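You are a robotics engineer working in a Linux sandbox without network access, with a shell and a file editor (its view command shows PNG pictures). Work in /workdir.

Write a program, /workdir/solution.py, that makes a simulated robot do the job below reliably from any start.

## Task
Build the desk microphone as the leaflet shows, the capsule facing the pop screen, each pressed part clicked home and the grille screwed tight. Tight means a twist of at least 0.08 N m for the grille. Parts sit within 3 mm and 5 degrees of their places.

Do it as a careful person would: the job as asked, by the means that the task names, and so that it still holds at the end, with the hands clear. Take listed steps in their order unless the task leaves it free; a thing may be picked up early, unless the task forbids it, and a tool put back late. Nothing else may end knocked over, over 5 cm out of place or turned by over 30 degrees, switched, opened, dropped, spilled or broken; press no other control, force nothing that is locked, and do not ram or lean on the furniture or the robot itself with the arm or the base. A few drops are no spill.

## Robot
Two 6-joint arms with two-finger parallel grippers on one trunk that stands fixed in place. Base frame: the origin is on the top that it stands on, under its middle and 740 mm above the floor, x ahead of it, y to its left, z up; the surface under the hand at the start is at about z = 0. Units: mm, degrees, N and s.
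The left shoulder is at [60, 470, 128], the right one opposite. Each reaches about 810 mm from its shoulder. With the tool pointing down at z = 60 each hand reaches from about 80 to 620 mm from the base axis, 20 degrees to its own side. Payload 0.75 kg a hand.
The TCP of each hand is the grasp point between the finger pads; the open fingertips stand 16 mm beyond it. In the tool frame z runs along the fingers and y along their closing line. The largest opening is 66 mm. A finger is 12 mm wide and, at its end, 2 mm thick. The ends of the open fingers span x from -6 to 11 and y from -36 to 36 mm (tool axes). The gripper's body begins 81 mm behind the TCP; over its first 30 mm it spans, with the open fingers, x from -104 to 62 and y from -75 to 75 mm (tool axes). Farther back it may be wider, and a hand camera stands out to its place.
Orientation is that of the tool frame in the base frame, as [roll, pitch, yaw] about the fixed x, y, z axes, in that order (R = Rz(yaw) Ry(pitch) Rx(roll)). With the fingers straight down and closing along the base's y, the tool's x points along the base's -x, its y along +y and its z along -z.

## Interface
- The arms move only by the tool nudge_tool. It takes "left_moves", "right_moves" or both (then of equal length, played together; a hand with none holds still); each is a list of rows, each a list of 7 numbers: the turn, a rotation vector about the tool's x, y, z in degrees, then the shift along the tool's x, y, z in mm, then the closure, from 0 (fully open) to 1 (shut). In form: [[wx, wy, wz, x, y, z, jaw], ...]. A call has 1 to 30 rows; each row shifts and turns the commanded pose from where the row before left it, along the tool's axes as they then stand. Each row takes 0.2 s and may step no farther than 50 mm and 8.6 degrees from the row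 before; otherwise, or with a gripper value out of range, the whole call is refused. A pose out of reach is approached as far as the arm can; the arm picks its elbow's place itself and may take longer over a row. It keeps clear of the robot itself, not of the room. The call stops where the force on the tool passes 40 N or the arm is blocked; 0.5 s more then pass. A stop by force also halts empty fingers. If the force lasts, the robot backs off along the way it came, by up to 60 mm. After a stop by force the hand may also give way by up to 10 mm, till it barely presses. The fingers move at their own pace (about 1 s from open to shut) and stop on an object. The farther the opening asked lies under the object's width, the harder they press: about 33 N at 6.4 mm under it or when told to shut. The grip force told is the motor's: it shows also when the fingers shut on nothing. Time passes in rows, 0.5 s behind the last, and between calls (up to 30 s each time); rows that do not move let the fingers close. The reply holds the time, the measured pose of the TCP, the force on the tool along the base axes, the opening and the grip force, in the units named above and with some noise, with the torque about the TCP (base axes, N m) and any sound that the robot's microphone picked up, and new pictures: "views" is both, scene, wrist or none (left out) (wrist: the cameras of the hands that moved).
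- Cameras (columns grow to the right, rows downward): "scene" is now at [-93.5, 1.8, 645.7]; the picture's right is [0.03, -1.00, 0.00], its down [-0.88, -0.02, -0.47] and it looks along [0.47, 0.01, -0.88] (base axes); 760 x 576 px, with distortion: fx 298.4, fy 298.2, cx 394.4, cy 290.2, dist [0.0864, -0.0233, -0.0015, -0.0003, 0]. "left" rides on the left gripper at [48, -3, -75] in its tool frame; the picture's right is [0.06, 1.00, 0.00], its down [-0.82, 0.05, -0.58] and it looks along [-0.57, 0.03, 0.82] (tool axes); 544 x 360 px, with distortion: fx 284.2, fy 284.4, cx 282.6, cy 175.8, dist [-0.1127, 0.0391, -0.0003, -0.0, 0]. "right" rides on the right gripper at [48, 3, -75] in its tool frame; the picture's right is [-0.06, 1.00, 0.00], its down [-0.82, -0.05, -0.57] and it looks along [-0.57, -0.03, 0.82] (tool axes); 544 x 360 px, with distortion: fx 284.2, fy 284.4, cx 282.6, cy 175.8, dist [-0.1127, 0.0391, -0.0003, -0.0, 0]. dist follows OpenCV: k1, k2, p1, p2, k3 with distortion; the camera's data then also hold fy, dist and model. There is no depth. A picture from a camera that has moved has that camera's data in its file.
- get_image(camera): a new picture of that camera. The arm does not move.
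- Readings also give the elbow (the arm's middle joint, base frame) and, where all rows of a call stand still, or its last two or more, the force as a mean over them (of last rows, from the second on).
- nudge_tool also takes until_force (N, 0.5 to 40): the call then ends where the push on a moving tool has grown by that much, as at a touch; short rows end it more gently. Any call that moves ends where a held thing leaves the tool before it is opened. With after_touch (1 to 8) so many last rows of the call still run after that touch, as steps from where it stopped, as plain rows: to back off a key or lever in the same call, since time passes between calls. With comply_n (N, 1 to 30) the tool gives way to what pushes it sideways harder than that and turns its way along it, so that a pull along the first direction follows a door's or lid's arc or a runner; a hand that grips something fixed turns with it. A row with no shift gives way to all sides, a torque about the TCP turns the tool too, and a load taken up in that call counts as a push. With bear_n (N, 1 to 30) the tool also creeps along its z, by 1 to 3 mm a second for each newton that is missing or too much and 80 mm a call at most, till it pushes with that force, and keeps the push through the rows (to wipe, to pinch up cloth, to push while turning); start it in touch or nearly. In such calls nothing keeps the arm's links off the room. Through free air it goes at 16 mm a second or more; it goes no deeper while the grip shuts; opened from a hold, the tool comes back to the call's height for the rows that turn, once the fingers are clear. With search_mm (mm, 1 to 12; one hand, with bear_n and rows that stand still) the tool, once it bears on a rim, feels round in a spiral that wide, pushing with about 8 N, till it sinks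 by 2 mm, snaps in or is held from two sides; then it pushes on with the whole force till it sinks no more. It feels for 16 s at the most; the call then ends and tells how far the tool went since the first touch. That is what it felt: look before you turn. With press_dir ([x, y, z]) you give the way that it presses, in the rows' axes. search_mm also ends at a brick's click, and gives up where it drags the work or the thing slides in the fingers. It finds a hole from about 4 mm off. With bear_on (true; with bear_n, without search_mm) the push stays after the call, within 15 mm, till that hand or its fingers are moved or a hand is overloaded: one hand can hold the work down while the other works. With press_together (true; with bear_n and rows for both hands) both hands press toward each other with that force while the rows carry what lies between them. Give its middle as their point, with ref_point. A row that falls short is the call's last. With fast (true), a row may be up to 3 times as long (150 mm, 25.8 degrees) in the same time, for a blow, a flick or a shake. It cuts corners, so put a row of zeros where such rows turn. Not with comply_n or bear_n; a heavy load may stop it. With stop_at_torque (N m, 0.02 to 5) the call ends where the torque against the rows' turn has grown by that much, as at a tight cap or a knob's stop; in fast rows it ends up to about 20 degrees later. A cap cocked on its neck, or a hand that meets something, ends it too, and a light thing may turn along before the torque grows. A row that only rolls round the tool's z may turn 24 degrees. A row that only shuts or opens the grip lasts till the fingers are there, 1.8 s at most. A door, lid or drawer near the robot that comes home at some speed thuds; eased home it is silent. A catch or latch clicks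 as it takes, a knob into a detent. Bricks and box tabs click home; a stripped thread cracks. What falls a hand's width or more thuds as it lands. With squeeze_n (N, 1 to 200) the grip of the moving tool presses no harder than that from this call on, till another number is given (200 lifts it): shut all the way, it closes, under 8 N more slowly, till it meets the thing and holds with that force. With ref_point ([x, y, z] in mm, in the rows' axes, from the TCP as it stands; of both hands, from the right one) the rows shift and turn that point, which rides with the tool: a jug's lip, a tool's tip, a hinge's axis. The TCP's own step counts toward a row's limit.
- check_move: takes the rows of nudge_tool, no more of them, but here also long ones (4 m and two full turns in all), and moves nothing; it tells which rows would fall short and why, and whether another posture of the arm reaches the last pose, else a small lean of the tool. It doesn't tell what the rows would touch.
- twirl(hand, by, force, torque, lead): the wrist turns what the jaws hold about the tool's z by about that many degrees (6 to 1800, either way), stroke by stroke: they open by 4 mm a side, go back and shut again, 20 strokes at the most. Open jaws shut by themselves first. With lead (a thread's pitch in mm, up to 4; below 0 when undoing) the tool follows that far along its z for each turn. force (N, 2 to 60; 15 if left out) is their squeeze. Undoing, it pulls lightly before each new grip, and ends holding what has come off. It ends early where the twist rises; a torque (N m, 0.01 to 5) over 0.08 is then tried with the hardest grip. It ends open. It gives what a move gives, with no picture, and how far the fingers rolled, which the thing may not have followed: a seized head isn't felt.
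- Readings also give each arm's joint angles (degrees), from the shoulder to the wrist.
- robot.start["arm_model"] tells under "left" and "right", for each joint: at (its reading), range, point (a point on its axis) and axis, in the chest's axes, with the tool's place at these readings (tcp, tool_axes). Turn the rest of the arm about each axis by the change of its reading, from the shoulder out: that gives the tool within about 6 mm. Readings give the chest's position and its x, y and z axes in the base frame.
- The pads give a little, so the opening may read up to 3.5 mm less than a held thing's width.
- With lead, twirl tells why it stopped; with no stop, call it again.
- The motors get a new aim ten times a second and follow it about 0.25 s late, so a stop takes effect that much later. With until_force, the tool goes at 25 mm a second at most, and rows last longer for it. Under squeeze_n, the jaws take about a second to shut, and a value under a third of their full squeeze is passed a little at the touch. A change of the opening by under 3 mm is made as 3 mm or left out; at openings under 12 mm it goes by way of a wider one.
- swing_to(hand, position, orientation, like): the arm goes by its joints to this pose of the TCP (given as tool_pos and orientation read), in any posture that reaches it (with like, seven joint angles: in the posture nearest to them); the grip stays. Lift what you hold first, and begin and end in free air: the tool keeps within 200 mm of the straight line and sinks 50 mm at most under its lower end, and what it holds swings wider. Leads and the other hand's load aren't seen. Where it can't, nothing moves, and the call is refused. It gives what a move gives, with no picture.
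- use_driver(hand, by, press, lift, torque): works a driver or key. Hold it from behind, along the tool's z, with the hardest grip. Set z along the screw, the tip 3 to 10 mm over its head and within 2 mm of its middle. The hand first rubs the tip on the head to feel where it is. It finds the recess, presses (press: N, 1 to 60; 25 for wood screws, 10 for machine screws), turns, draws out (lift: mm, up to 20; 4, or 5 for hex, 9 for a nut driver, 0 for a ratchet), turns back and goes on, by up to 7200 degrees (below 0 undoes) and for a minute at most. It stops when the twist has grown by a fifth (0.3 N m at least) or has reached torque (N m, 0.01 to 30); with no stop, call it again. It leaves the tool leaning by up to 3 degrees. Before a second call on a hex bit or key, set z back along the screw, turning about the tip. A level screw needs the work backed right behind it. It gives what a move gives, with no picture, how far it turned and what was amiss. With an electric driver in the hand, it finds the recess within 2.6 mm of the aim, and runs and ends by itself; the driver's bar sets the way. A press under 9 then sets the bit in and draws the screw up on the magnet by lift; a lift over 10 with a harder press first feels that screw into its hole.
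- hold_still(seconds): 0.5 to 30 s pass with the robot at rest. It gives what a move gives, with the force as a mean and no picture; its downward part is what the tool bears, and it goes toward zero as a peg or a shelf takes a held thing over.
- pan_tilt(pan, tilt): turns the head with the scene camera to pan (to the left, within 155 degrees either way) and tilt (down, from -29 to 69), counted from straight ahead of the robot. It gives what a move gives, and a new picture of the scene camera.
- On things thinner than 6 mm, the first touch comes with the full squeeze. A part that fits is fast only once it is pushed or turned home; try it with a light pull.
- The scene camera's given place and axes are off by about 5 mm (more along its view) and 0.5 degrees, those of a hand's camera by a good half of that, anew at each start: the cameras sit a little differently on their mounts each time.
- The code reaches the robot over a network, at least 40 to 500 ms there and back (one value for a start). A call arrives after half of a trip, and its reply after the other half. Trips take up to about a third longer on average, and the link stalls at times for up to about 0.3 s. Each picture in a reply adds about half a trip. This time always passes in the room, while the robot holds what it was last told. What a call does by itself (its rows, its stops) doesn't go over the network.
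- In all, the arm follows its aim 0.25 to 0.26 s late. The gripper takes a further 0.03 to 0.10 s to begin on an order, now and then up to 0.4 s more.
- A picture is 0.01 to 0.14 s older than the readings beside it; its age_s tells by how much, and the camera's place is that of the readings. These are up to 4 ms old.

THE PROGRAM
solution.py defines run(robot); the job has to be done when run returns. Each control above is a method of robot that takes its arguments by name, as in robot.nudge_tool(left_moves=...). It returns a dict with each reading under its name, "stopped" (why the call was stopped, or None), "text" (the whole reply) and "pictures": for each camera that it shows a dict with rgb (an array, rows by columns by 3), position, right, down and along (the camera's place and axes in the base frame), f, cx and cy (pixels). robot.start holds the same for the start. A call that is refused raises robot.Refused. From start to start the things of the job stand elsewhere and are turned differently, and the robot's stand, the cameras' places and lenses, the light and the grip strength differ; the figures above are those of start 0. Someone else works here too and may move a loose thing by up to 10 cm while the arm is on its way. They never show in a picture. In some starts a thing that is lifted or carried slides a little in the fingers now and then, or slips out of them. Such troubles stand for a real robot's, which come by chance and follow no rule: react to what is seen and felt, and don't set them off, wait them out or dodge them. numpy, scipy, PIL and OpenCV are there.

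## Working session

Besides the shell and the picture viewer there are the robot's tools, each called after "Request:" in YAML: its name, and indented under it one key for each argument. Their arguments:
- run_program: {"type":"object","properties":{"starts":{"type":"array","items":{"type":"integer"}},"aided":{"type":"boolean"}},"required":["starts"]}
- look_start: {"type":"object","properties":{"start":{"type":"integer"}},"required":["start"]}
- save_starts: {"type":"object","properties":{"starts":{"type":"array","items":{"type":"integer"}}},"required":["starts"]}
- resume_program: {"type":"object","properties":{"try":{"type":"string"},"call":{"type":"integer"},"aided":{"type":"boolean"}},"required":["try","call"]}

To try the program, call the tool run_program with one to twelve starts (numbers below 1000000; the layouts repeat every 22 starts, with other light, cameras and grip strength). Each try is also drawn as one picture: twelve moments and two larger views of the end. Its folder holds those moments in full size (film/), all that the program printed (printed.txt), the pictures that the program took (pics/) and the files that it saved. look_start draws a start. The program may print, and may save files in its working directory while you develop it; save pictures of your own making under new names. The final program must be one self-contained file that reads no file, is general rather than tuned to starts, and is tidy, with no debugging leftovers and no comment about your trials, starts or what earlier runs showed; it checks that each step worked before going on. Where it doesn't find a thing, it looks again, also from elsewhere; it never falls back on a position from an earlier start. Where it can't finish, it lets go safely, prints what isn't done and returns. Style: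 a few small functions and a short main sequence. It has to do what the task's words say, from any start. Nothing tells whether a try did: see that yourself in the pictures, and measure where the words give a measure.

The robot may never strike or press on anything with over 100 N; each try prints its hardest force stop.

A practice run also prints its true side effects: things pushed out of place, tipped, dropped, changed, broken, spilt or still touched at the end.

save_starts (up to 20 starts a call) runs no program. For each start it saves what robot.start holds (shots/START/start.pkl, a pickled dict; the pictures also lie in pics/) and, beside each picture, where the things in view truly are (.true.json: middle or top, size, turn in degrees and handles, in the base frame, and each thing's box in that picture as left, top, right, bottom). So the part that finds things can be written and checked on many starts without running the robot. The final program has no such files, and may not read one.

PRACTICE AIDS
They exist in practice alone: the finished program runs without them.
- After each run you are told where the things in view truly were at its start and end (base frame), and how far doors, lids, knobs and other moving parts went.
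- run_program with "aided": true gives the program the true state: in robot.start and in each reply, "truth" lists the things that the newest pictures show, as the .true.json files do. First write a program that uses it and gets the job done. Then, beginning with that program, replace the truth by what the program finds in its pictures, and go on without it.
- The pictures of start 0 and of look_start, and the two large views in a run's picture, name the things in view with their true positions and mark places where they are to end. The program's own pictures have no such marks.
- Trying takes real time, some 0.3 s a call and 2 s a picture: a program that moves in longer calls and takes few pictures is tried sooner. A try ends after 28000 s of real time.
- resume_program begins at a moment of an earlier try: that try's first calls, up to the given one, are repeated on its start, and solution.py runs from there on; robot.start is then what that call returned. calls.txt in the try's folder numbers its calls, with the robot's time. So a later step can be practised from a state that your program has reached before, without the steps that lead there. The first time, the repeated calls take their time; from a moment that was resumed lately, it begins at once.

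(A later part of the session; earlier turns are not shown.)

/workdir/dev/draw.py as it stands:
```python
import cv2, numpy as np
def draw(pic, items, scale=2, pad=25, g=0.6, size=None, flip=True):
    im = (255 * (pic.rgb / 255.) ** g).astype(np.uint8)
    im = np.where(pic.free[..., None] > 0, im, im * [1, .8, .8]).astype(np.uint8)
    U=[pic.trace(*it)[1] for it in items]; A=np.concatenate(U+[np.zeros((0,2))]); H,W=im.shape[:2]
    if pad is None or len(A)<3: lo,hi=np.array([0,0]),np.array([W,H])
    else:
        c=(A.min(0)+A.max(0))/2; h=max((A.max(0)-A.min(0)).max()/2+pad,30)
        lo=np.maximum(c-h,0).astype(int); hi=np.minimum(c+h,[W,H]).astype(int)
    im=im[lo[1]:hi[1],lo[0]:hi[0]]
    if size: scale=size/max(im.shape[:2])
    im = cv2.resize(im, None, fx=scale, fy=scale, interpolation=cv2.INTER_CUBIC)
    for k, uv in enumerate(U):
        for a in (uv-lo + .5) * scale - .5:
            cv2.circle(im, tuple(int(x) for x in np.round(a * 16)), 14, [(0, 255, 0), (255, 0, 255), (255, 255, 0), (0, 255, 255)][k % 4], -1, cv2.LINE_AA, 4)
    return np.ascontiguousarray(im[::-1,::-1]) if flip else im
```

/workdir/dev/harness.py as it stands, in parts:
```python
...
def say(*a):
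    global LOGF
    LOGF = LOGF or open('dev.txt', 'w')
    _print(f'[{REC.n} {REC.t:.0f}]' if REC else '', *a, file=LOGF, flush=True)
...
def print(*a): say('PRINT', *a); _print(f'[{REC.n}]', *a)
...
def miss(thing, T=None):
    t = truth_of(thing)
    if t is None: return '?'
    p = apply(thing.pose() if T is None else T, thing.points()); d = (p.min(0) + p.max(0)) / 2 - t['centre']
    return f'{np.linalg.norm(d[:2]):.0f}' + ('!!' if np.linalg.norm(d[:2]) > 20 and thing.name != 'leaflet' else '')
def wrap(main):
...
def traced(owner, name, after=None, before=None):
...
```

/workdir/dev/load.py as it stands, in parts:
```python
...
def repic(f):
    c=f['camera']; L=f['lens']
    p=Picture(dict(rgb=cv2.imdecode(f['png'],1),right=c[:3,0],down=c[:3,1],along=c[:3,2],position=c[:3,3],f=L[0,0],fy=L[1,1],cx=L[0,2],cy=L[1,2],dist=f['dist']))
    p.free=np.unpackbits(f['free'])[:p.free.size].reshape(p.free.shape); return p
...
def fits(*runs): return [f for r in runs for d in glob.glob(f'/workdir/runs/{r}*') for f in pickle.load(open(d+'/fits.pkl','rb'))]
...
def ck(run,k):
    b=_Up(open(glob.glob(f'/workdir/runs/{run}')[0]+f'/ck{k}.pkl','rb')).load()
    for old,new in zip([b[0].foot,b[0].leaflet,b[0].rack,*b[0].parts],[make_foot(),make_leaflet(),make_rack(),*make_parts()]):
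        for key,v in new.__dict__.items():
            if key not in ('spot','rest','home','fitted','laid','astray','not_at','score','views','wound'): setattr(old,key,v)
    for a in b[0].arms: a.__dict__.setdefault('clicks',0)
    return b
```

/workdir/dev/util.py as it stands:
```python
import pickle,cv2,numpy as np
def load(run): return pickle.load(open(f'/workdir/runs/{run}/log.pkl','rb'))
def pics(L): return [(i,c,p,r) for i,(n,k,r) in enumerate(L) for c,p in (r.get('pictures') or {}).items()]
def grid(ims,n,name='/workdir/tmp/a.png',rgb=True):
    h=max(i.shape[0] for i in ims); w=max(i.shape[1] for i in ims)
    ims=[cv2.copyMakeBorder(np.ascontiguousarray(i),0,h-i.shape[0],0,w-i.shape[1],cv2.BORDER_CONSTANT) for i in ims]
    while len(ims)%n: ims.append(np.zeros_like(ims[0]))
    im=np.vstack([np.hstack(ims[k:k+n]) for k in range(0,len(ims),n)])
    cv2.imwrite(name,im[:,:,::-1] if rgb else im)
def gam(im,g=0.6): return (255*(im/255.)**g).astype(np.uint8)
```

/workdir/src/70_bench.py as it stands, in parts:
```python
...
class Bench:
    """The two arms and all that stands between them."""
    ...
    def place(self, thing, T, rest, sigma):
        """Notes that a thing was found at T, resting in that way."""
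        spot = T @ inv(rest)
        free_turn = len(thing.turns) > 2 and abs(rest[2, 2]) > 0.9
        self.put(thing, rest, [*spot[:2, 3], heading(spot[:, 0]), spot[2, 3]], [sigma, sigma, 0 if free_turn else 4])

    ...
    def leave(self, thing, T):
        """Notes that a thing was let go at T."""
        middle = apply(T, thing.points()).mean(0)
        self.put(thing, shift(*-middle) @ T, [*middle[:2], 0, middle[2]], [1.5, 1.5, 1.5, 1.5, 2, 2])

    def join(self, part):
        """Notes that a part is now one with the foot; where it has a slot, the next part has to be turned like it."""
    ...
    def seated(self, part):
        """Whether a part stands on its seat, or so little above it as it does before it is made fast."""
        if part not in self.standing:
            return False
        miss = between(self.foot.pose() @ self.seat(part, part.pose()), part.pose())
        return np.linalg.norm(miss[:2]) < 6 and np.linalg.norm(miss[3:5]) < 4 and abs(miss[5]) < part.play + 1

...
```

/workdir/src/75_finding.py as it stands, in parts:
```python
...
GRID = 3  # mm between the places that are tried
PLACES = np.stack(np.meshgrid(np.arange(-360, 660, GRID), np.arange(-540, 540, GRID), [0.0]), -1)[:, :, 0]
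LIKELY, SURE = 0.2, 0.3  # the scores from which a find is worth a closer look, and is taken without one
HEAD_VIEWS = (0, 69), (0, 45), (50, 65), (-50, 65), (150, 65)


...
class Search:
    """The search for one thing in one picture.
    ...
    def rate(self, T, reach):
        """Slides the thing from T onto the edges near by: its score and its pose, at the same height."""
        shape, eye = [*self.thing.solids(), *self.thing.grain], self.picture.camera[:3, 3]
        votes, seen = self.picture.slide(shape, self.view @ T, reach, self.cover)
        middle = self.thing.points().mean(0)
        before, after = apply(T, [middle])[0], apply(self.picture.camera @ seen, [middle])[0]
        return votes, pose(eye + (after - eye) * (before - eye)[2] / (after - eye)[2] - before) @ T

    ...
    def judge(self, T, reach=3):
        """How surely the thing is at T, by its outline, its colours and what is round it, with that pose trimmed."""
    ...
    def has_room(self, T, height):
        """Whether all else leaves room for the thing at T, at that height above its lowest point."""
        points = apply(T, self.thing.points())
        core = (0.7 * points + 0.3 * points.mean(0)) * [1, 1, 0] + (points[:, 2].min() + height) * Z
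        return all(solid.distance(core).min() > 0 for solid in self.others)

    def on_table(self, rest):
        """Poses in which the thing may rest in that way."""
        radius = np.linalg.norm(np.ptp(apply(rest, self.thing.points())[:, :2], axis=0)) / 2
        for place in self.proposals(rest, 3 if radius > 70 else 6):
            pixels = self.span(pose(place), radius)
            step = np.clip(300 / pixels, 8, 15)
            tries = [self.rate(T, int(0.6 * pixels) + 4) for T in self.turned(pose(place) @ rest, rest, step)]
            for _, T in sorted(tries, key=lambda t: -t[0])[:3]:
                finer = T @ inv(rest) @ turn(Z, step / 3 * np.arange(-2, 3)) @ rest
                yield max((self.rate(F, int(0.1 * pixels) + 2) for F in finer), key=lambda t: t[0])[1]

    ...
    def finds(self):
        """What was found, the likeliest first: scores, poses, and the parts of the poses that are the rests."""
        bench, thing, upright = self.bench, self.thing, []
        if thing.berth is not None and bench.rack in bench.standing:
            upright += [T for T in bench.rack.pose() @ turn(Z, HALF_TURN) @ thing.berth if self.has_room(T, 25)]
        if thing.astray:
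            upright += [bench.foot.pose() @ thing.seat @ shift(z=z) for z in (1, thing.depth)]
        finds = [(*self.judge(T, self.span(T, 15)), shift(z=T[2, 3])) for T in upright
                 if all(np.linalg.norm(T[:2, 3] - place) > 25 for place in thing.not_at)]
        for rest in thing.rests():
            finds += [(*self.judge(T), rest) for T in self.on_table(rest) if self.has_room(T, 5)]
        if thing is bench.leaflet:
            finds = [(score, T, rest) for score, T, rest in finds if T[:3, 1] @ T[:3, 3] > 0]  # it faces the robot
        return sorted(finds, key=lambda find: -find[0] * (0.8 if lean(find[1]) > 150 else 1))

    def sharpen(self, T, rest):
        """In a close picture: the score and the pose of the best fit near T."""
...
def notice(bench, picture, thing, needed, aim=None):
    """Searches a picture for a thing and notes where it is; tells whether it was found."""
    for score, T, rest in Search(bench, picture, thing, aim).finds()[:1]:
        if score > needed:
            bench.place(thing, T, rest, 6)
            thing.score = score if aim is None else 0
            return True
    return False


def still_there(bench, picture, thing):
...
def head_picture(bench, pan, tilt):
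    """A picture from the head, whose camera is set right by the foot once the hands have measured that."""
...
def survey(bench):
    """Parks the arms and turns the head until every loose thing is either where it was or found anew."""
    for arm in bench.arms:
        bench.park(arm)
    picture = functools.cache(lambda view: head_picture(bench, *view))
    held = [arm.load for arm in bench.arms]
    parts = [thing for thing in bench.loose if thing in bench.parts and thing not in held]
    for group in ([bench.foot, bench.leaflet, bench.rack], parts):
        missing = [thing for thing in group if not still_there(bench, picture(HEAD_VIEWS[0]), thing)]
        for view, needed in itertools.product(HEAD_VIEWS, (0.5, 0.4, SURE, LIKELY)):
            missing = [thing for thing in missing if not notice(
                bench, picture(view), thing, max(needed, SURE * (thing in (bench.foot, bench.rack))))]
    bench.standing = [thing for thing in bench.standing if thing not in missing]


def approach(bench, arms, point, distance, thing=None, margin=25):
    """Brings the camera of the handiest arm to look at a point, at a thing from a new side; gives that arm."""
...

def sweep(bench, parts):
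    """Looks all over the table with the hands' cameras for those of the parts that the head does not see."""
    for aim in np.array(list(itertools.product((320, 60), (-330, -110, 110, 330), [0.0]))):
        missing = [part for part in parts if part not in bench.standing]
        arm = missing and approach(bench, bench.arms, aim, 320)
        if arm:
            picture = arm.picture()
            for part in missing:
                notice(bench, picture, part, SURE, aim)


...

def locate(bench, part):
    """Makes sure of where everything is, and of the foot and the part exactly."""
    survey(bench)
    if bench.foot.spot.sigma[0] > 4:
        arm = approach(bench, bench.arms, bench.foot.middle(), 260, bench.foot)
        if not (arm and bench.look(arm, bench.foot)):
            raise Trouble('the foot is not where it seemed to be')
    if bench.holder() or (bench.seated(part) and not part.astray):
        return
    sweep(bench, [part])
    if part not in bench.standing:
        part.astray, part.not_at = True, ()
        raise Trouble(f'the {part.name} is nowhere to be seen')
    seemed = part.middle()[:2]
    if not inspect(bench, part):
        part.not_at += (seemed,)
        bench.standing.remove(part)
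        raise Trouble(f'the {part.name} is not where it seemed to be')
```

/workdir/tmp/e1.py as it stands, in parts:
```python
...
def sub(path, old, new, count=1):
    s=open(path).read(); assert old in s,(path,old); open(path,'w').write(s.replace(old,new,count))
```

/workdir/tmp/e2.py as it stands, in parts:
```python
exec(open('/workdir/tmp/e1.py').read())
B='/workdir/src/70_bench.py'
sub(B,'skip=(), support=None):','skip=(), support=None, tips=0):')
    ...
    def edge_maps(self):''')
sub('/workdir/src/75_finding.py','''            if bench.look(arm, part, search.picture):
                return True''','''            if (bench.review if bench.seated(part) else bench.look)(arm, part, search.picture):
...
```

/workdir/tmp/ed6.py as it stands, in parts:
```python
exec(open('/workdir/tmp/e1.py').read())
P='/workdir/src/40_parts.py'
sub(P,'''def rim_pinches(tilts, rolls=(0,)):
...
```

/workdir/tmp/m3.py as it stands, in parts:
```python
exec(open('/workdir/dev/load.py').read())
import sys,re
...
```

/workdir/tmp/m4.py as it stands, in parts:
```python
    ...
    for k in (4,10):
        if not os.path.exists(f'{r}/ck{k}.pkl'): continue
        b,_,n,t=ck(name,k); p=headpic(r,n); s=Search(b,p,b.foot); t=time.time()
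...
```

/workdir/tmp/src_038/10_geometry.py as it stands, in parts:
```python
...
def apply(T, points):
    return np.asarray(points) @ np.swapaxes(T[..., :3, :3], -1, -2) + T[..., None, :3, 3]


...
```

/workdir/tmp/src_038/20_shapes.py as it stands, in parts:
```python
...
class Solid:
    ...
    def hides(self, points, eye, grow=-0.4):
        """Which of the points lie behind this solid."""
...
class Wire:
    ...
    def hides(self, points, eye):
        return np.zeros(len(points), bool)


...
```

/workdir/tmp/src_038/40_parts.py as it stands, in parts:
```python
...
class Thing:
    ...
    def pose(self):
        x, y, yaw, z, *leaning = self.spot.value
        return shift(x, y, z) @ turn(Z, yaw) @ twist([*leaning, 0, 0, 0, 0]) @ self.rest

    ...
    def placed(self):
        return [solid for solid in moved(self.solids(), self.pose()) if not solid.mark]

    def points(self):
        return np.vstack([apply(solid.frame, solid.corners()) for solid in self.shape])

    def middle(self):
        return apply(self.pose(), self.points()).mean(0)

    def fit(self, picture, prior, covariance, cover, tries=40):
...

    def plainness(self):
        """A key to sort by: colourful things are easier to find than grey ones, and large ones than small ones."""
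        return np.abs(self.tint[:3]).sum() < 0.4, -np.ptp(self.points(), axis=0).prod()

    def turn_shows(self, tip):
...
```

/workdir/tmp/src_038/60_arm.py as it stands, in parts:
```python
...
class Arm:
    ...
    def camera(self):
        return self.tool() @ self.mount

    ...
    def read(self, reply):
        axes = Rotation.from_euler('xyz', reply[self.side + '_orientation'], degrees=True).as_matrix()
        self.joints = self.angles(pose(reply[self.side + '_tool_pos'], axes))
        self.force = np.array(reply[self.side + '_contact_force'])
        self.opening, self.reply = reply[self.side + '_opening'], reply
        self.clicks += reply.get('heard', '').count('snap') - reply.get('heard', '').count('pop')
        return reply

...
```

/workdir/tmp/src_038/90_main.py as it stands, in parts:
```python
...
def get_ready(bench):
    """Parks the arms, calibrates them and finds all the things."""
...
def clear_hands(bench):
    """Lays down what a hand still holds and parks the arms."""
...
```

```bash
cd /workdir; awk '/==== 3/,0' runs/039_start112/dev.txt | grep -E "survey|placed|PRINT|SWEEP|INSPECT|====|fit[0-9]|search bottom cup 0.[2-9]" | cut -c1-200 | awk '!s[substr($0,index($0,"]"))]++' | head -70; python3 - <<'E'
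import pickle,glob,numpy as np
LAY=pickle.load(open('/workdir/dev/layouts.pkl','rb'))
P=np.array([t['centre'][:2] for l in LAY for n,t in (l if isinstance(l,list) else l.items()) if 'leaflet' not in n])
print(P.min(0),P.max(0))
for l in LAY:
    l=dict(l); c=[np.array(t['centre'][:2]) for n,t in l.items() if n in('stem tube','rubber damper','gain knob','bottom cup','brass band','body sleeve','capsule deck','capsule','grille')]
    c=np.array(c); d=np.linalg.norm(c-c[:,None],axis=-1)+np.eye(len(c))*999
    lf=[t for n,t in l.items() if 'leaflet' in n]
    print(len(c),d.min().round(), c[:,0].max(), lf and (lf[0]['centre'],lf[0]['yaw']))
E
```

```text
[248 587] ==== 3 bottom cup
[255 628]   survey foot:0.49/7 leaflet:0.38/28 rack:0.55/8 screen:0.68/9 sleeve:0.60/6 deck:0.58/8 band:0.56/10 board:0.49/7 capsule:0.46/6 grille:0.25/680!! cup:NONE
[255 628]  SWEEP ['bottom cup']
[293 688] PRINT Trying again: the bottom cup is nowhere to be seen.
[296 698]     search bottom cup 0.24 at [272. 115.  26.] lean 101 miss 284!!
[296 698]   survey foot:0.48/7 leaflet:0.36/28 rack:0.55/8 screen:0.68/9 sleeve:0.60/6 deck:0.59/8 band:0.58/10 board:0.50/7 capsule:0.45/6 grille:0.35/680!! cup:0.24/284!!
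[296 698]  INSPECT bottom cup
[304 735]     placed bottom cup [430.  34.  26.] lean 101 miss 456!!
[304 735]   fit55 look bottom cup q=0.45 d [ 1.02 -0.02  0.2  -0.32  0.72  1.74] prior [4.  0.3 0.8 1.3 3.4 3.7] 0.3s
[304 735] PRINT Trying again: no hand can take the bottom cup further.
[307 764]     search bottom cup 0.22 at [140. -22.  26.] lean 101 miss 366!!
[307 764]   survey foot:0.49/7 leaflet:0.36/28 rack:0.55/8 screen:0.69/9 sleeve:0.60/6 deck:0.59/8 band:0.58/10 board:0.51/7 capsule:0.46/6 grille:0.35/680!! cup:0.22/366!!
[311 788]     search bottom cup 0.38 at [145.  76.  26.] lean 101 miss 257!!
[315 806]     search bottom cup 0.26 at [146. -27.  26.] lean 101 miss 372!!
[319 830] PRINT Trying again: the bottom cup is not where it seemed to be.
[322 865]     search bottom cup 0.21 at [142. -26.  26.] lean 101 miss 369!!
[322 865]   survey foot:0.49/7 leaflet:0.36/28 rack:0.55/8 screen:0.69/9 sleeve:0.61/6 deck:0.60/8 band:0.58/10 board:0.52/7 capsule:0.46/6 grille:0.34/680!! cup:0.21/369!!
[326 891]     search bottom cup 0.24 at [227. -61.  74.] lean 0 miss 424!!
[332 915]     search bottom cup 0.24 at [160. -82.  44.] lean 101 miss 426!!
[341 977]     search bottom cup 0.23 at [136. -11.  26.] lean 101 miss 355!!
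[341 977]   survey foot:0.49/7 leaflet:0.36/28 rack:0.54/8 screen:0.69/9 sleeve:0.59/6 deck:0.60/8 band:0.58/10 board:0.52/7 capsule:0.45/6 grille:0.34/680!! cup:0.23/355!!
[345 1001]     search bottom cup 0.28 at [141. -21.  26.] lean 101 miss 365!!
[362 1136]     search bottom cup 0.24 at [272. 107.  26.] lean 101 miss 291!!
[362 1136]   survey foot:0.48/7 leaflet:0.37/28 rack:0.55/8 screen:0.69/9 sleeve:0.59/6 deck:0.58/8 band:0.58/10 board:0.50/7 capsule:0.46/6 grille:0.34/680!! cup:0.24/291!!
[366 1157]     search bottom cup 0.23 at [209.  53.  26.] lean 101 miss 301!!
[370 1172]     search bottom cup 0.24 at [416. -17.  26.] lean 101 miss 478!!
[370 1172]     placed bottom cup [424. -14.  26.] lean 101 miss 482!!
[370 1172]   fit56 look bottom cup q=0.39 d [-0.59 -0.02 -0.14  0.22 -2.05 -0.24] prior [4.  0.3 0.8 1.2 3.7 3.4] 0.3s
[370 1172]   fit57 look bottom cup q=0.39 d [-1.01  0.03 -0.04 -1.33  1.43  0.57] prior [4.1 0.7 1.1 6.7 6.5 6.9] 0.5s
[375 1196]   fit58 look bottom cup q=0.14 d [ 0.12  0.02  0.05 -0.1   0.61 -0.13] prior [1.6 0.3 0.5 1.4 3.7 3.5] 0.6s
[375 1196]   fit59 look bottom cup q=0.18 d [ -0.7    1.05   1.63 -16.53   5.74  -8.27] prior [2.  0.6 1.  5.9 6.3 6. ] 0.7s
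[375 1196] PRINT Trying again: the bottom cup is not where it was.
[378 1205]   survey foot:0.48/8 leaflet:0.40/28 rack:0.54/8 screen:0.70/9 sleeve:0.60/6 deck:0.58/8 band:0.58/10 board:0.51/7 capsule:0.46/6 grille:0.35/680!! cup:0.28/480!!
[388 1231]     search bottom cup 0.29 at [411.   3.  26.] lean 101 miss 460!!
[388 1231]     placed bottom cup [411.   3.  26.] lean 101 miss 460!!
[388 1231]   fit60 look bottom cup q=0.24 d [ 0.35 -0.02  0.07  0.02 -0.12 -0.07] prior [3.9 0.3 0.8 1.2 3.3 3.2] 0.3s
[388 1231]   fit61 look bottom cup q=0.23 d [ 0.37 -0.14  0.13  0.78  0.35 -0.01] prior [4.1 0.8 1.1 6.1 5.7 6.7] 0.4s
[395 1260]   fit62 look bottom cup q=0.10 d [ 0.06  0.07  0.06 -0.22  0.47 -1.27] prior [1.3 0.3 0.5 1.4 3.7 3.5] 0.5s
[395 1260]   fit63 look bottom cup q=0.18 d [  0.1    1.09   2.37 -17.65  20.28  -4.  ] prior [1.8 0.6 1.  5.7 6.2 5.8] 0.7s
[398 1268]   survey foot:0.49/8 leaflet:0.40/28 rack:0.53/8 screen:0.69/9 sleeve:0.60/6 deck:0.57/8 band:0.58/10 board:0.52/7 capsule:0.46/6 grille:0.34/680!! cup:0.28/460!!
[406 1292]     search bottom cup 0.26 at [ 407. -103.   26.] lean 101 miss 540!!
[406 1292]     placed bottom cup [440. -12.  26.] lean 180 miss 500!!
[406 1292]   fit64 look bottom cup q=0.40 d [-0.    0.    0.01  0.68  0.22 -0.02] prior [0.3 0.2 4.  3.3 3.2 1.1] 0.3s
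[406 1292]   fit65 look bottom cup q=0.40 d [-0.02  0.02  0.05  0.73  0.27  0.07] prior [0.9 0.6 4.2 6.8 5.4 6.7] 0.4s
[409 1319]   survey foot:0.49/7 leaflet:0.41/28 rack:0.53/8 screen:0.69/9 sleeve:0.60/6 deck:0.58/8 band:0.57/10 board:0.51/7 capsule:0.46/6 grille:0.34/680!! cup:0.28/500!!
[417 1339]     search bottom cup 0.20 at [394.  -1.  -0.] lean 0 miss 460!!
[421 1357]     placed bottom cup [396.   3.  -0.] lean 0 miss 458!!
[421 1357]   fit66 look bottom cup q=0.36 d [ 0.01  0.01  0.02  0.96  0.15 -0.04] prior [0.3 0.3 4.  3.2 3.2 1.1] 0.4s
[421 1357]   fit67 look bottom cup q=0.37 d [-0.37  0.12  0.36  1.59 -5.03  1.34] prior [0.9 0.7 4.2 6.2 5.9 5.9] 0.5s
[427 1388]   fit68 look bottom cup q=0.17 d [ 0.08 -0.12  0.23 -8.75 -4.4  -0.36] prior [0.3 0.3 1.2 3.2 3.1 1. ] 0.4s
[427 1388]   fit69 look bottom cup q=0.19 d [ -0.47   0.54   0.06 -11.35   0.35   4.01] prior [0.9 0.6 1.7 6.  5.7 5.9] 0.5s
[432 1419]     search bottom cup 0.22 at [273. 112.  26.] lean 101 miss 288!!
[432 1419]   survey foot:0.48/7 leaflet:0.39/28 rack:0.54/8 screen:0.69/9 sleeve:0.60/6 deck:0.57/8 band:0.58/10 board:0.52/7 capsule:0.47/6 grille:0.34/680!! cup:0.22/288!!
[437 1444]     search bottom cup 0.38 at [189. 122.  26.] lean 101 miss 233!!
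[441 1460]     search bottom cup 0.34 at [118. -94.  44.] lean 180 miss 433!!
[445 1478]     search bottom cup 0.20 at [143. -31.  44.] lean 101 miss 372!!
[449 1508]     search bottom cup 0.26 at [273. 111.  26.] lean 101 miss 288!!
[449 1508]   survey foot:0.49/7 leaflet:0.39/28 rack:0.53/8 screen:0.69/9 sleeve:0.58/6 deck:0.59/8 band:0.59/10 board:0.49/7 capsule:0.45/6 grille:0.34/680!! cup:0.26/288!!
[464 1587]     search bottom cup 0.25 at [272. 113.  26.] lean 101 miss 286!!
[464 1587]   survey foot:0.50/7 leaflet:0.39/28 rack:0.52/8 screen:0.69/9 sleeve:0.59/6 deck:0.61/8 band:0.59/10 board:0.50/7 capsule:0.46/6 grille:0.35/680!! cup:0.25/286!!
[472 1626]     search bottom cup 0.37 at [189. 129.  26.] lean 101 miss 228!!
[476 1644] PRINT Stopped: the bottom cup could not be fitted. Not fitted: bottom cup, circuit board, brass band, body sleeve, capsule deck, capsule, grille, pop screen
[ -39. -406.] [421. 408.]
9 75.0 380.0 ([483.0, -55.0, 133.0], -83.0)
9 89.0 340.0 ([506.0, 81.0, 133.0], -91.0)
9 64.0 420.0 ([510.0, 9.0, 133.0], -91.0)
9 93.0 305.0 ([480.0, 25.0, 133.0], -88.0)
9 74.0 312.0 ([481.0, 64.0, 133.0], -91.0)
9 79.0 418.0 ([478.0, -40.0, 133.0], -90.0)
9 116.0 333.0 []
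9 83.0 336.0 ([495.0, 11.0, 133.0], -88.0)
9 118.0 261.0 ([454.0, 76.0, 133.0], -87.0)
9 87.0 338.0 ([473.0, 43.0, 133.0], -91.0)
9 89.0 313.0 ([471.0, 93.0, 133.0], -91.0)
9 60.0 343.0 ([481.0, -13.0, 133.0], -88.0)
9 65.0 338.0 ([508.0, 155.0, 133.0], -90.0)
9 100.0 377.0 ([493.0, -42.0, 133.0], -88.0)
9 88.0 354.0 ([507.0, 28.0, 133.0], -88.0)
9 57.0 371.0 []
9 74.0 387.0 []
9 80.0 421.0 ([482.0, -36.0, 133.0], -92.0)
9 80.0 306.0 ([488.0, 33.0, 133.0], -87.0)
9 82.0 369.0 ([483.0, -53.0, 133.0], -91.0)
9 71.0 256.0 ([474.0, 87.0, 133.0], -95.0)
9 59.0 288.0 ([431.0, 81.0, 133.0], -86.0)
```

View /workdir/runs/039_start112/heads/0322.jpg

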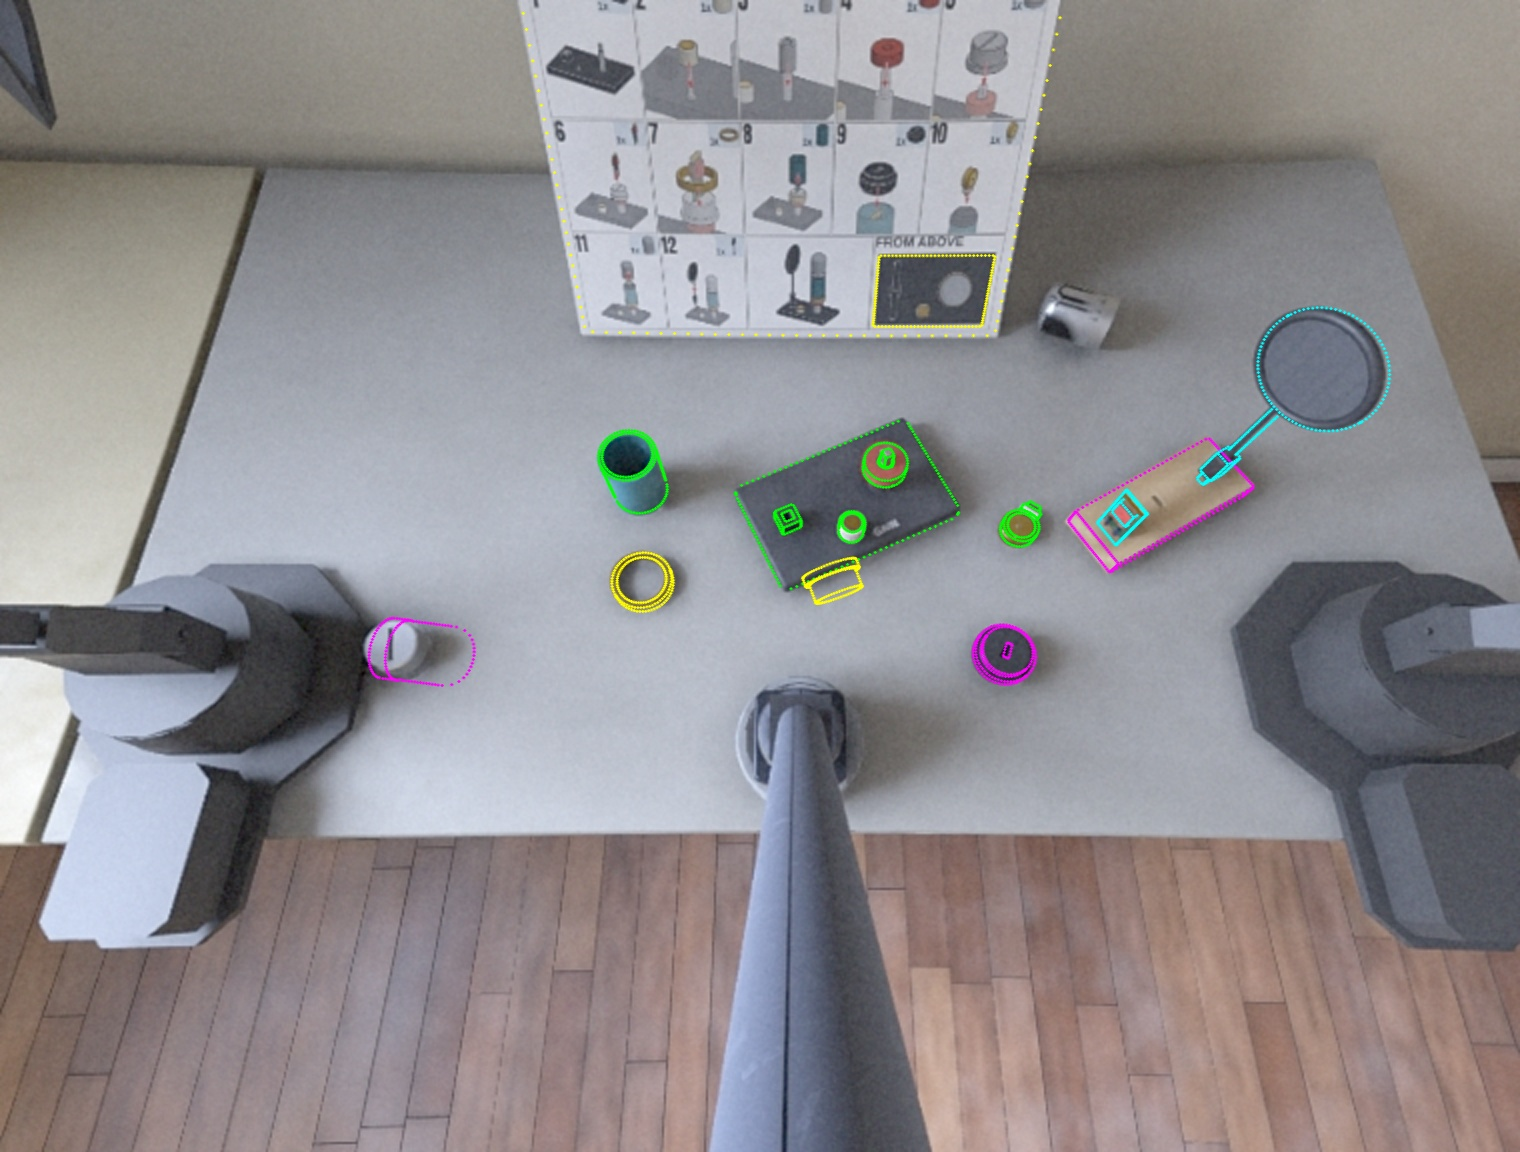

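```bash
cd /workdir; cat > tmp/m6.py <<'E'
exec(open('/workdir/dev/load.py').read())
import sys,time
G={'stem tube':1,'bottom cup':3,'grille':9}
for r in sorted(glob.glob('runs/03[89]_start*'))[int(sys.argv[1])::2]:
    name=r.split('/')[1]; F=fits(name); row=[]
    for g,k in G.items():
        if not os.path.exists(f'{r}/ck{k}.pkl'): continue
        b,_,n,t=ck(name,k); part=b.parts[k]
        f=next((f for f in F if f['n']>n and f['name']==g and f['fn']=='look'),None)
        if f is None: continue
        p=repic(f); aim=apply(f['camera']@f['out'][1],part.points()).mean(0)
        b.standing=[t for t in b.standing if t is not part]; out=[]
        for kk in G.values():
            th=b.parts[kk]; keep=list(b.standing); b.standing=[t for t in keep if t is not th]
            for th.astray in (False,True):
                s=Search(b,p,th,aim); best=0
                for _,T,rest in s.finds()[:6]:
                    T=s.sharpen(T,rest)[1]
                    if np.linalg.norm((apply(T,th.points()).mean(0)-aim)[:2])<40: best=max(best,s.sharpen(T,rest)[0])
                out.append(best)
            b.standing=keep
        row.append('@'+g.split()[-1]+' '+' '.join(f'{a:.2f}/{c:.2f}' for a,c in zip(out[::2],out[1::2])))
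    print(name.ljust(13),' | '.join(row),flush=True)
E
(time (timeout 560 python3 tmp/m6.py 0 > tmp/o0.txt & timeout 560 python3 tmp/m6.py 1 > tmp/o1.txt; wait)) 2>&1 | grep real; sort tmp/o0.txt tmp/o1.txt
```

```text
real	9m20.017s
038_start100  @tube 0.46/0.46 0.08/0.16 0.14/0.14 | @cup 0.18/0.37 0.51/0.51 0.14/0.24 | @grille 0.25/0.39 0.28/0.29 0.41/0.41
038_start105  @tube 0.37/0.37 0.03/0.00 0.00/0.12 | @cup 0.19/0.35 0.52/0.52 0.12/0.33 | @grille 0.22/0.33 0.23/0.27 0.35/0.35
038_start106  @tube 0.55/0.55 0.12/0.13 0.14/0.00 | @cup 0.19/0.31 0.52/0.52 0.09/0.30 | @grille 0.20/0.26 0.23/0.29 0.34/0.34
038_start107  @tube 0.29/0.29 0.00/0.00 0.02/0.13 | @cup 0.18/0.27 0.62/0.62 0.17/0.26 | @grille 0.18/0.24 0.23/0.22 0.46/0.46
038_start108  @tube 0.61/0.61 0.11/0.18 0.00/0.00 | @cup 0.20/0.29 0.59/0.59 0.16/0.21 | @grille 0.00/0.00 0.00/0.30 0.47/0.47
038_start88   @tube 0.58/0.57 0.12/0.13 0.06/0.10 | @cup 0.21/0.35 0.44/0.44 0.13/0.31 | @grille 0.28/0.38 0.27/0.31 0.32/0.32
038_start89   @tube 0.25/0.25 0.06/0.00 0.00/0.16 | @cup 0.20/0.29 0.55/0.55 0.11/0.15 | @grille 0.28/0.28 0.26/0.27 0.44/0.44
038_start92   @tube 0.35/0.35 0.09/0.08 0.04/0.16 | @cup 0.26/0.36 0.49/0.49 0.14/0.00 | @grille 0.29/0.43 0.28/0.28 0.39/0.39
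```

```bash
cd /workdir; cp -r src tmp/src_039; cat > tmp/ed.py <<'E'
exec(open('/workdir/tmp/e1.py').read())
f='src/75_finding.py'
sub(f,"np.arange(-360, 660, GRID)","np.arange(-360, 560, GRID)")
sub(f,'''    def on_table(self, rest):
''','''    def on_print(self, T):
        """Whether the thing at T would be seen against the leaflet, whose drawings pass for it too easily."""
        leaflet, eye, middle = self.bench.leaflet, self.picture.camera[:3, 3], self.thing.middle(T)
        beyond = np.array([eye + (middle - eye) * eye[2] / (eye - middle)[2]])
        return leaflet is not self.thing and leaflet in self.bench.standing and leaflet.placed()[0].hides(beyond, eye)[0]

    def on_table(self, rest):
''')
sub(f,'''            finds += [(*self.judge(T), rest) for T in self.on_table(rest) if self.has_room(T, 5)]
''','''            finds += [(*self.judge(T), rest) for T in self.on_table(rest)
                      if self.has_room(T, 5) and not self.on_print(T)]
''')
sub(f,'''        middle = self.thing.points().mean(0)
        before, after = apply(T, [middle])[0], apply(self.picture.camera @ seen, [middle])[0]
''','''        before, after = self.thing.middle(T), self.thing.middle(self.picture.camera @ seen)
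''')
sub(f,'''        if score > needed:
            bench.place(thing, T, rest, 6)
            thing.score = score if aim is None else 0
            return True
''','''        thing.score = score if aim is None else 0
        if score > needed:
            bench.place(thing, T, rest, 6)
            return True
''')
sub(f,'''            missing = [thing for thing in missing if not notice(
                bench, picture(view), thing, max(needed, SURE * (thing in (bench.foot, bench.rack))))]
''','''            missing = [thing for thing in missing if not notice(
                bench, picture(view), thing, max(needed, SURE * (thing in (bench.foot, bench.rack))))]
            missing.sort(key=lambda thing: -thing.score)
''')
s=open(f).read()
a=s.index('def sweep(')
s=s[:a]+'''def look_alikes(bench, parts):
    """The other loose parts that may be taken for one of these, as all are grey."""
    greys = [part for part in bench.parts if part in bench.loose and part.is_grey()]
    return [part for part in greys if part not in parts] if set(greys) & set(parts) else []


def outdone(bench, part, picture, score, T):
    """Whether a look-alike fits a close picture better than the part does at T; that one is then noted there."""
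    for other in look_alikes(bench, [part]):
        search = Search(bench, picture, other, part.middle(T))
        for _, guess, rest in search.finds()[:4]:
            better, seen = search.sharpen(guess, rest)
            if better > score and np.linalg.norm(other.middle(seen) - part.middle(T)) < 40:
                other.not_at, other.score = other.not_at + (other.middle()[:2],) * (other in bench.standing), 0
                bench.place(other, seen, rest, 3)
                return True
    return False


def inspect(bench, part):
    """Looks closely at a part, from further sides while in doubt; tells whether it is there, or near by."""
    aim, searches, guesses = part.middle(), [], []
    for needed in (CLEAR, 0.25, LIKELY):
        arm = approach(bench, bench.arms, aim, 170 + np.ptp(part.points()) / 2, part)
        if arm is None:
            break
        search = Search(bench, arm.picture(), part, aim)
        searches.append(search)
        guesses += [(search.sharpen(T, rest)[1], rest) for _, T, rest in search.finds()[:6]]
        scores = [np.mean([each.sharpen(*guess)[0] for each in searches]) for guess in guesses]
        if max(scores, default=0) > needed:
            T, rest = guesses[np.argmax(scores)]
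            bench.standing.remove(part)
            if max(scores) < CLEAR and outdone(bench, part, search.picture, max(scores), T):
                return False
            bench.place(part, T, rest, 3)
            if (bench.review if bench.seated(part) else bench.look)(arm, part, search.picture):
                return True
    part.not_at += (aim[:2],)
    bench.standing.remove(part)
    return False


def sweep(bench, parts):
    """Looks with the hands' cameras for the parts that the head does not see: at their look-alikes, then all over."""
    for other in look_alikes(bench, [part for part in parts if part not in bench.standing]):
        if other in bench.standing and not inspect(bench, other):
            survey(bench)
    for aim in np.array(list(itertools.product((320, 60), (-330, -110, 110, 330), [0.0]))):
        missing = [part for part in parts if part not in bench.standing]
        arm = missing and approach(bench, bench.arms, aim, 320)
        if arm:
            picture = arm.picture()
            for part in missing:
                notice(bench, picture, part, SURE, aim)


'''+s[s.index('def locate('):]
open(f,'w').write(s)
sub(f,'''    seemed = part.middle()[:2]
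    if not inspect(bench, part):
        part.not_at += (seemed,)
        bench.standing.remove(part)
        raise''','''    if not inspect(bench, part):
        raise''')
sub(f,'''LIKELY, SURE = 0.2, 0.3  # the scores from which a find is worth a closer look, and is taken without one
''','''LIKELY, SURE = 0.2, 0.3  # the scores from which a find is worth a closer look, and is taken without one
CLEAR = 0.42  # the score from which one close look settles it
''')
f='src/40_parts.py'
sub(f,'''    def middle(self):
        return apply(self.pose(), self.points()).mean(0)
''','''    def middle(self, T=None):
        return apply(self.pose() if T is None else T, self.points()).mean(0)
''')
sub(f,'''    def plainness(self):
        """A key to sort by: colourful things are easier to find than grey ones, and large ones than small ones."""
        return np.abs(self.tint[:3]).sum() < 0.4, -np.ptp(self.points(), axis=0).prod()
''','''    def is_grey(self):
        return np.abs(self.tint[:3]).sum() < 0.4

    def plainness(self):
        """A key to sort by: colourful things are easier to find than grey ones, and large ones than small ones."""
        return self.is_grey(), -np.ptp(self.points(), axis=0).prod()
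''')
sub('src/70_bench.py','middle = apply(T, thing.points()).mean(0)','middle = thing.middle(T)')
E
python3 tmp/ed.py; awk 'length>120{print FILENAME": "FNR}' src/*.py; dev/build.sh dev/t5.py
```

```text
src/75_finding.py: 112
1993 solution.py
```

```bash
cd /workdir; cat > tmp/ed.py <<'E'
exec(open('/workdir/tmp/e1.py').read())
f='src/75_finding.py'
sub(f,'''        leaflet, eye, middle = self.bench.leaflet, self.picture.camera[:3, 3], self.thing.middle(T)
        beyond = np.array([eye + (middle - eye) * eye[2] / (eye - middle)[2]])
        return leaflet is not self.thing and leaflet in self.bench.standing and leaflet.placed()[0].hides(beyond, eye)[0]
''','''        leaflet, eye, middle = self.bench.leaflet, self.picture.camera[:3, 3], self.thing.middle(T)
        if leaflet is self.thing or leaflet not in self.bench.standing:
            return False
        return leaflet.placed()[0].hides(np.array([eye + (middle - eye) * eye[2] / (eye - middle)[2]]), eye)[0]
''')
sub(f,'''                other.not_at, other.score = other.not_at + (other.middle()[:2],) * (other in bench.standing), 0
''','''                if other in bench.standing:
                    other.not_at += (other.middle()[:2],)
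''')
E
python3 tmp/ed.py; awk 'length>120{print FILENAME": "FNR}' src/*.py
cat > dev/t6.py <<'E'
traced(G, 'outdone', lambda r, b, p, pic, sc, T: say(f'    outdone {p.name} {sc:.2f}', r))
def main(robot):
    b = Bench(robot); get_ready(b)
    tube, cup, grille = b.parts[1], b.parts[3], b.parts[9]
    print('ready', [(p.name, miss(p) if p in b.standing else None) for p in (tube, cup, grille)])
    if cup in b.standing and grille in b.standing:
        pic = head_picture(b, 0, 69); pc, pg = cup.middle(), grille.middle()
        b.standing.remove(cup); b.standing.remove(grille)
        for th, at in ((grille, pc), (cup, pg)):
            s = Search(b, pic, th, at)
            f = [f for f in s.finds() if np.linalg.norm((th.middle(f[1]) - at)[:2]) < 35]
            if f and f[0][0] > 0.15: b.place(th, f[0][1], f[0][2], 6); th.score = f[0][0]; print('swapped', th.name, round(f[0][0], 2))
    for part in (cup, tube, grille):
        for k in range(5):
            try:
                locate(b, part); print('located', part.name, miss(part)); break
            except Trouble as t: print(t)
    clear_hands(b)
run = wrap(main)
E
dev/build.sh dev/t6.py
```

```text
2013 solution.py
```

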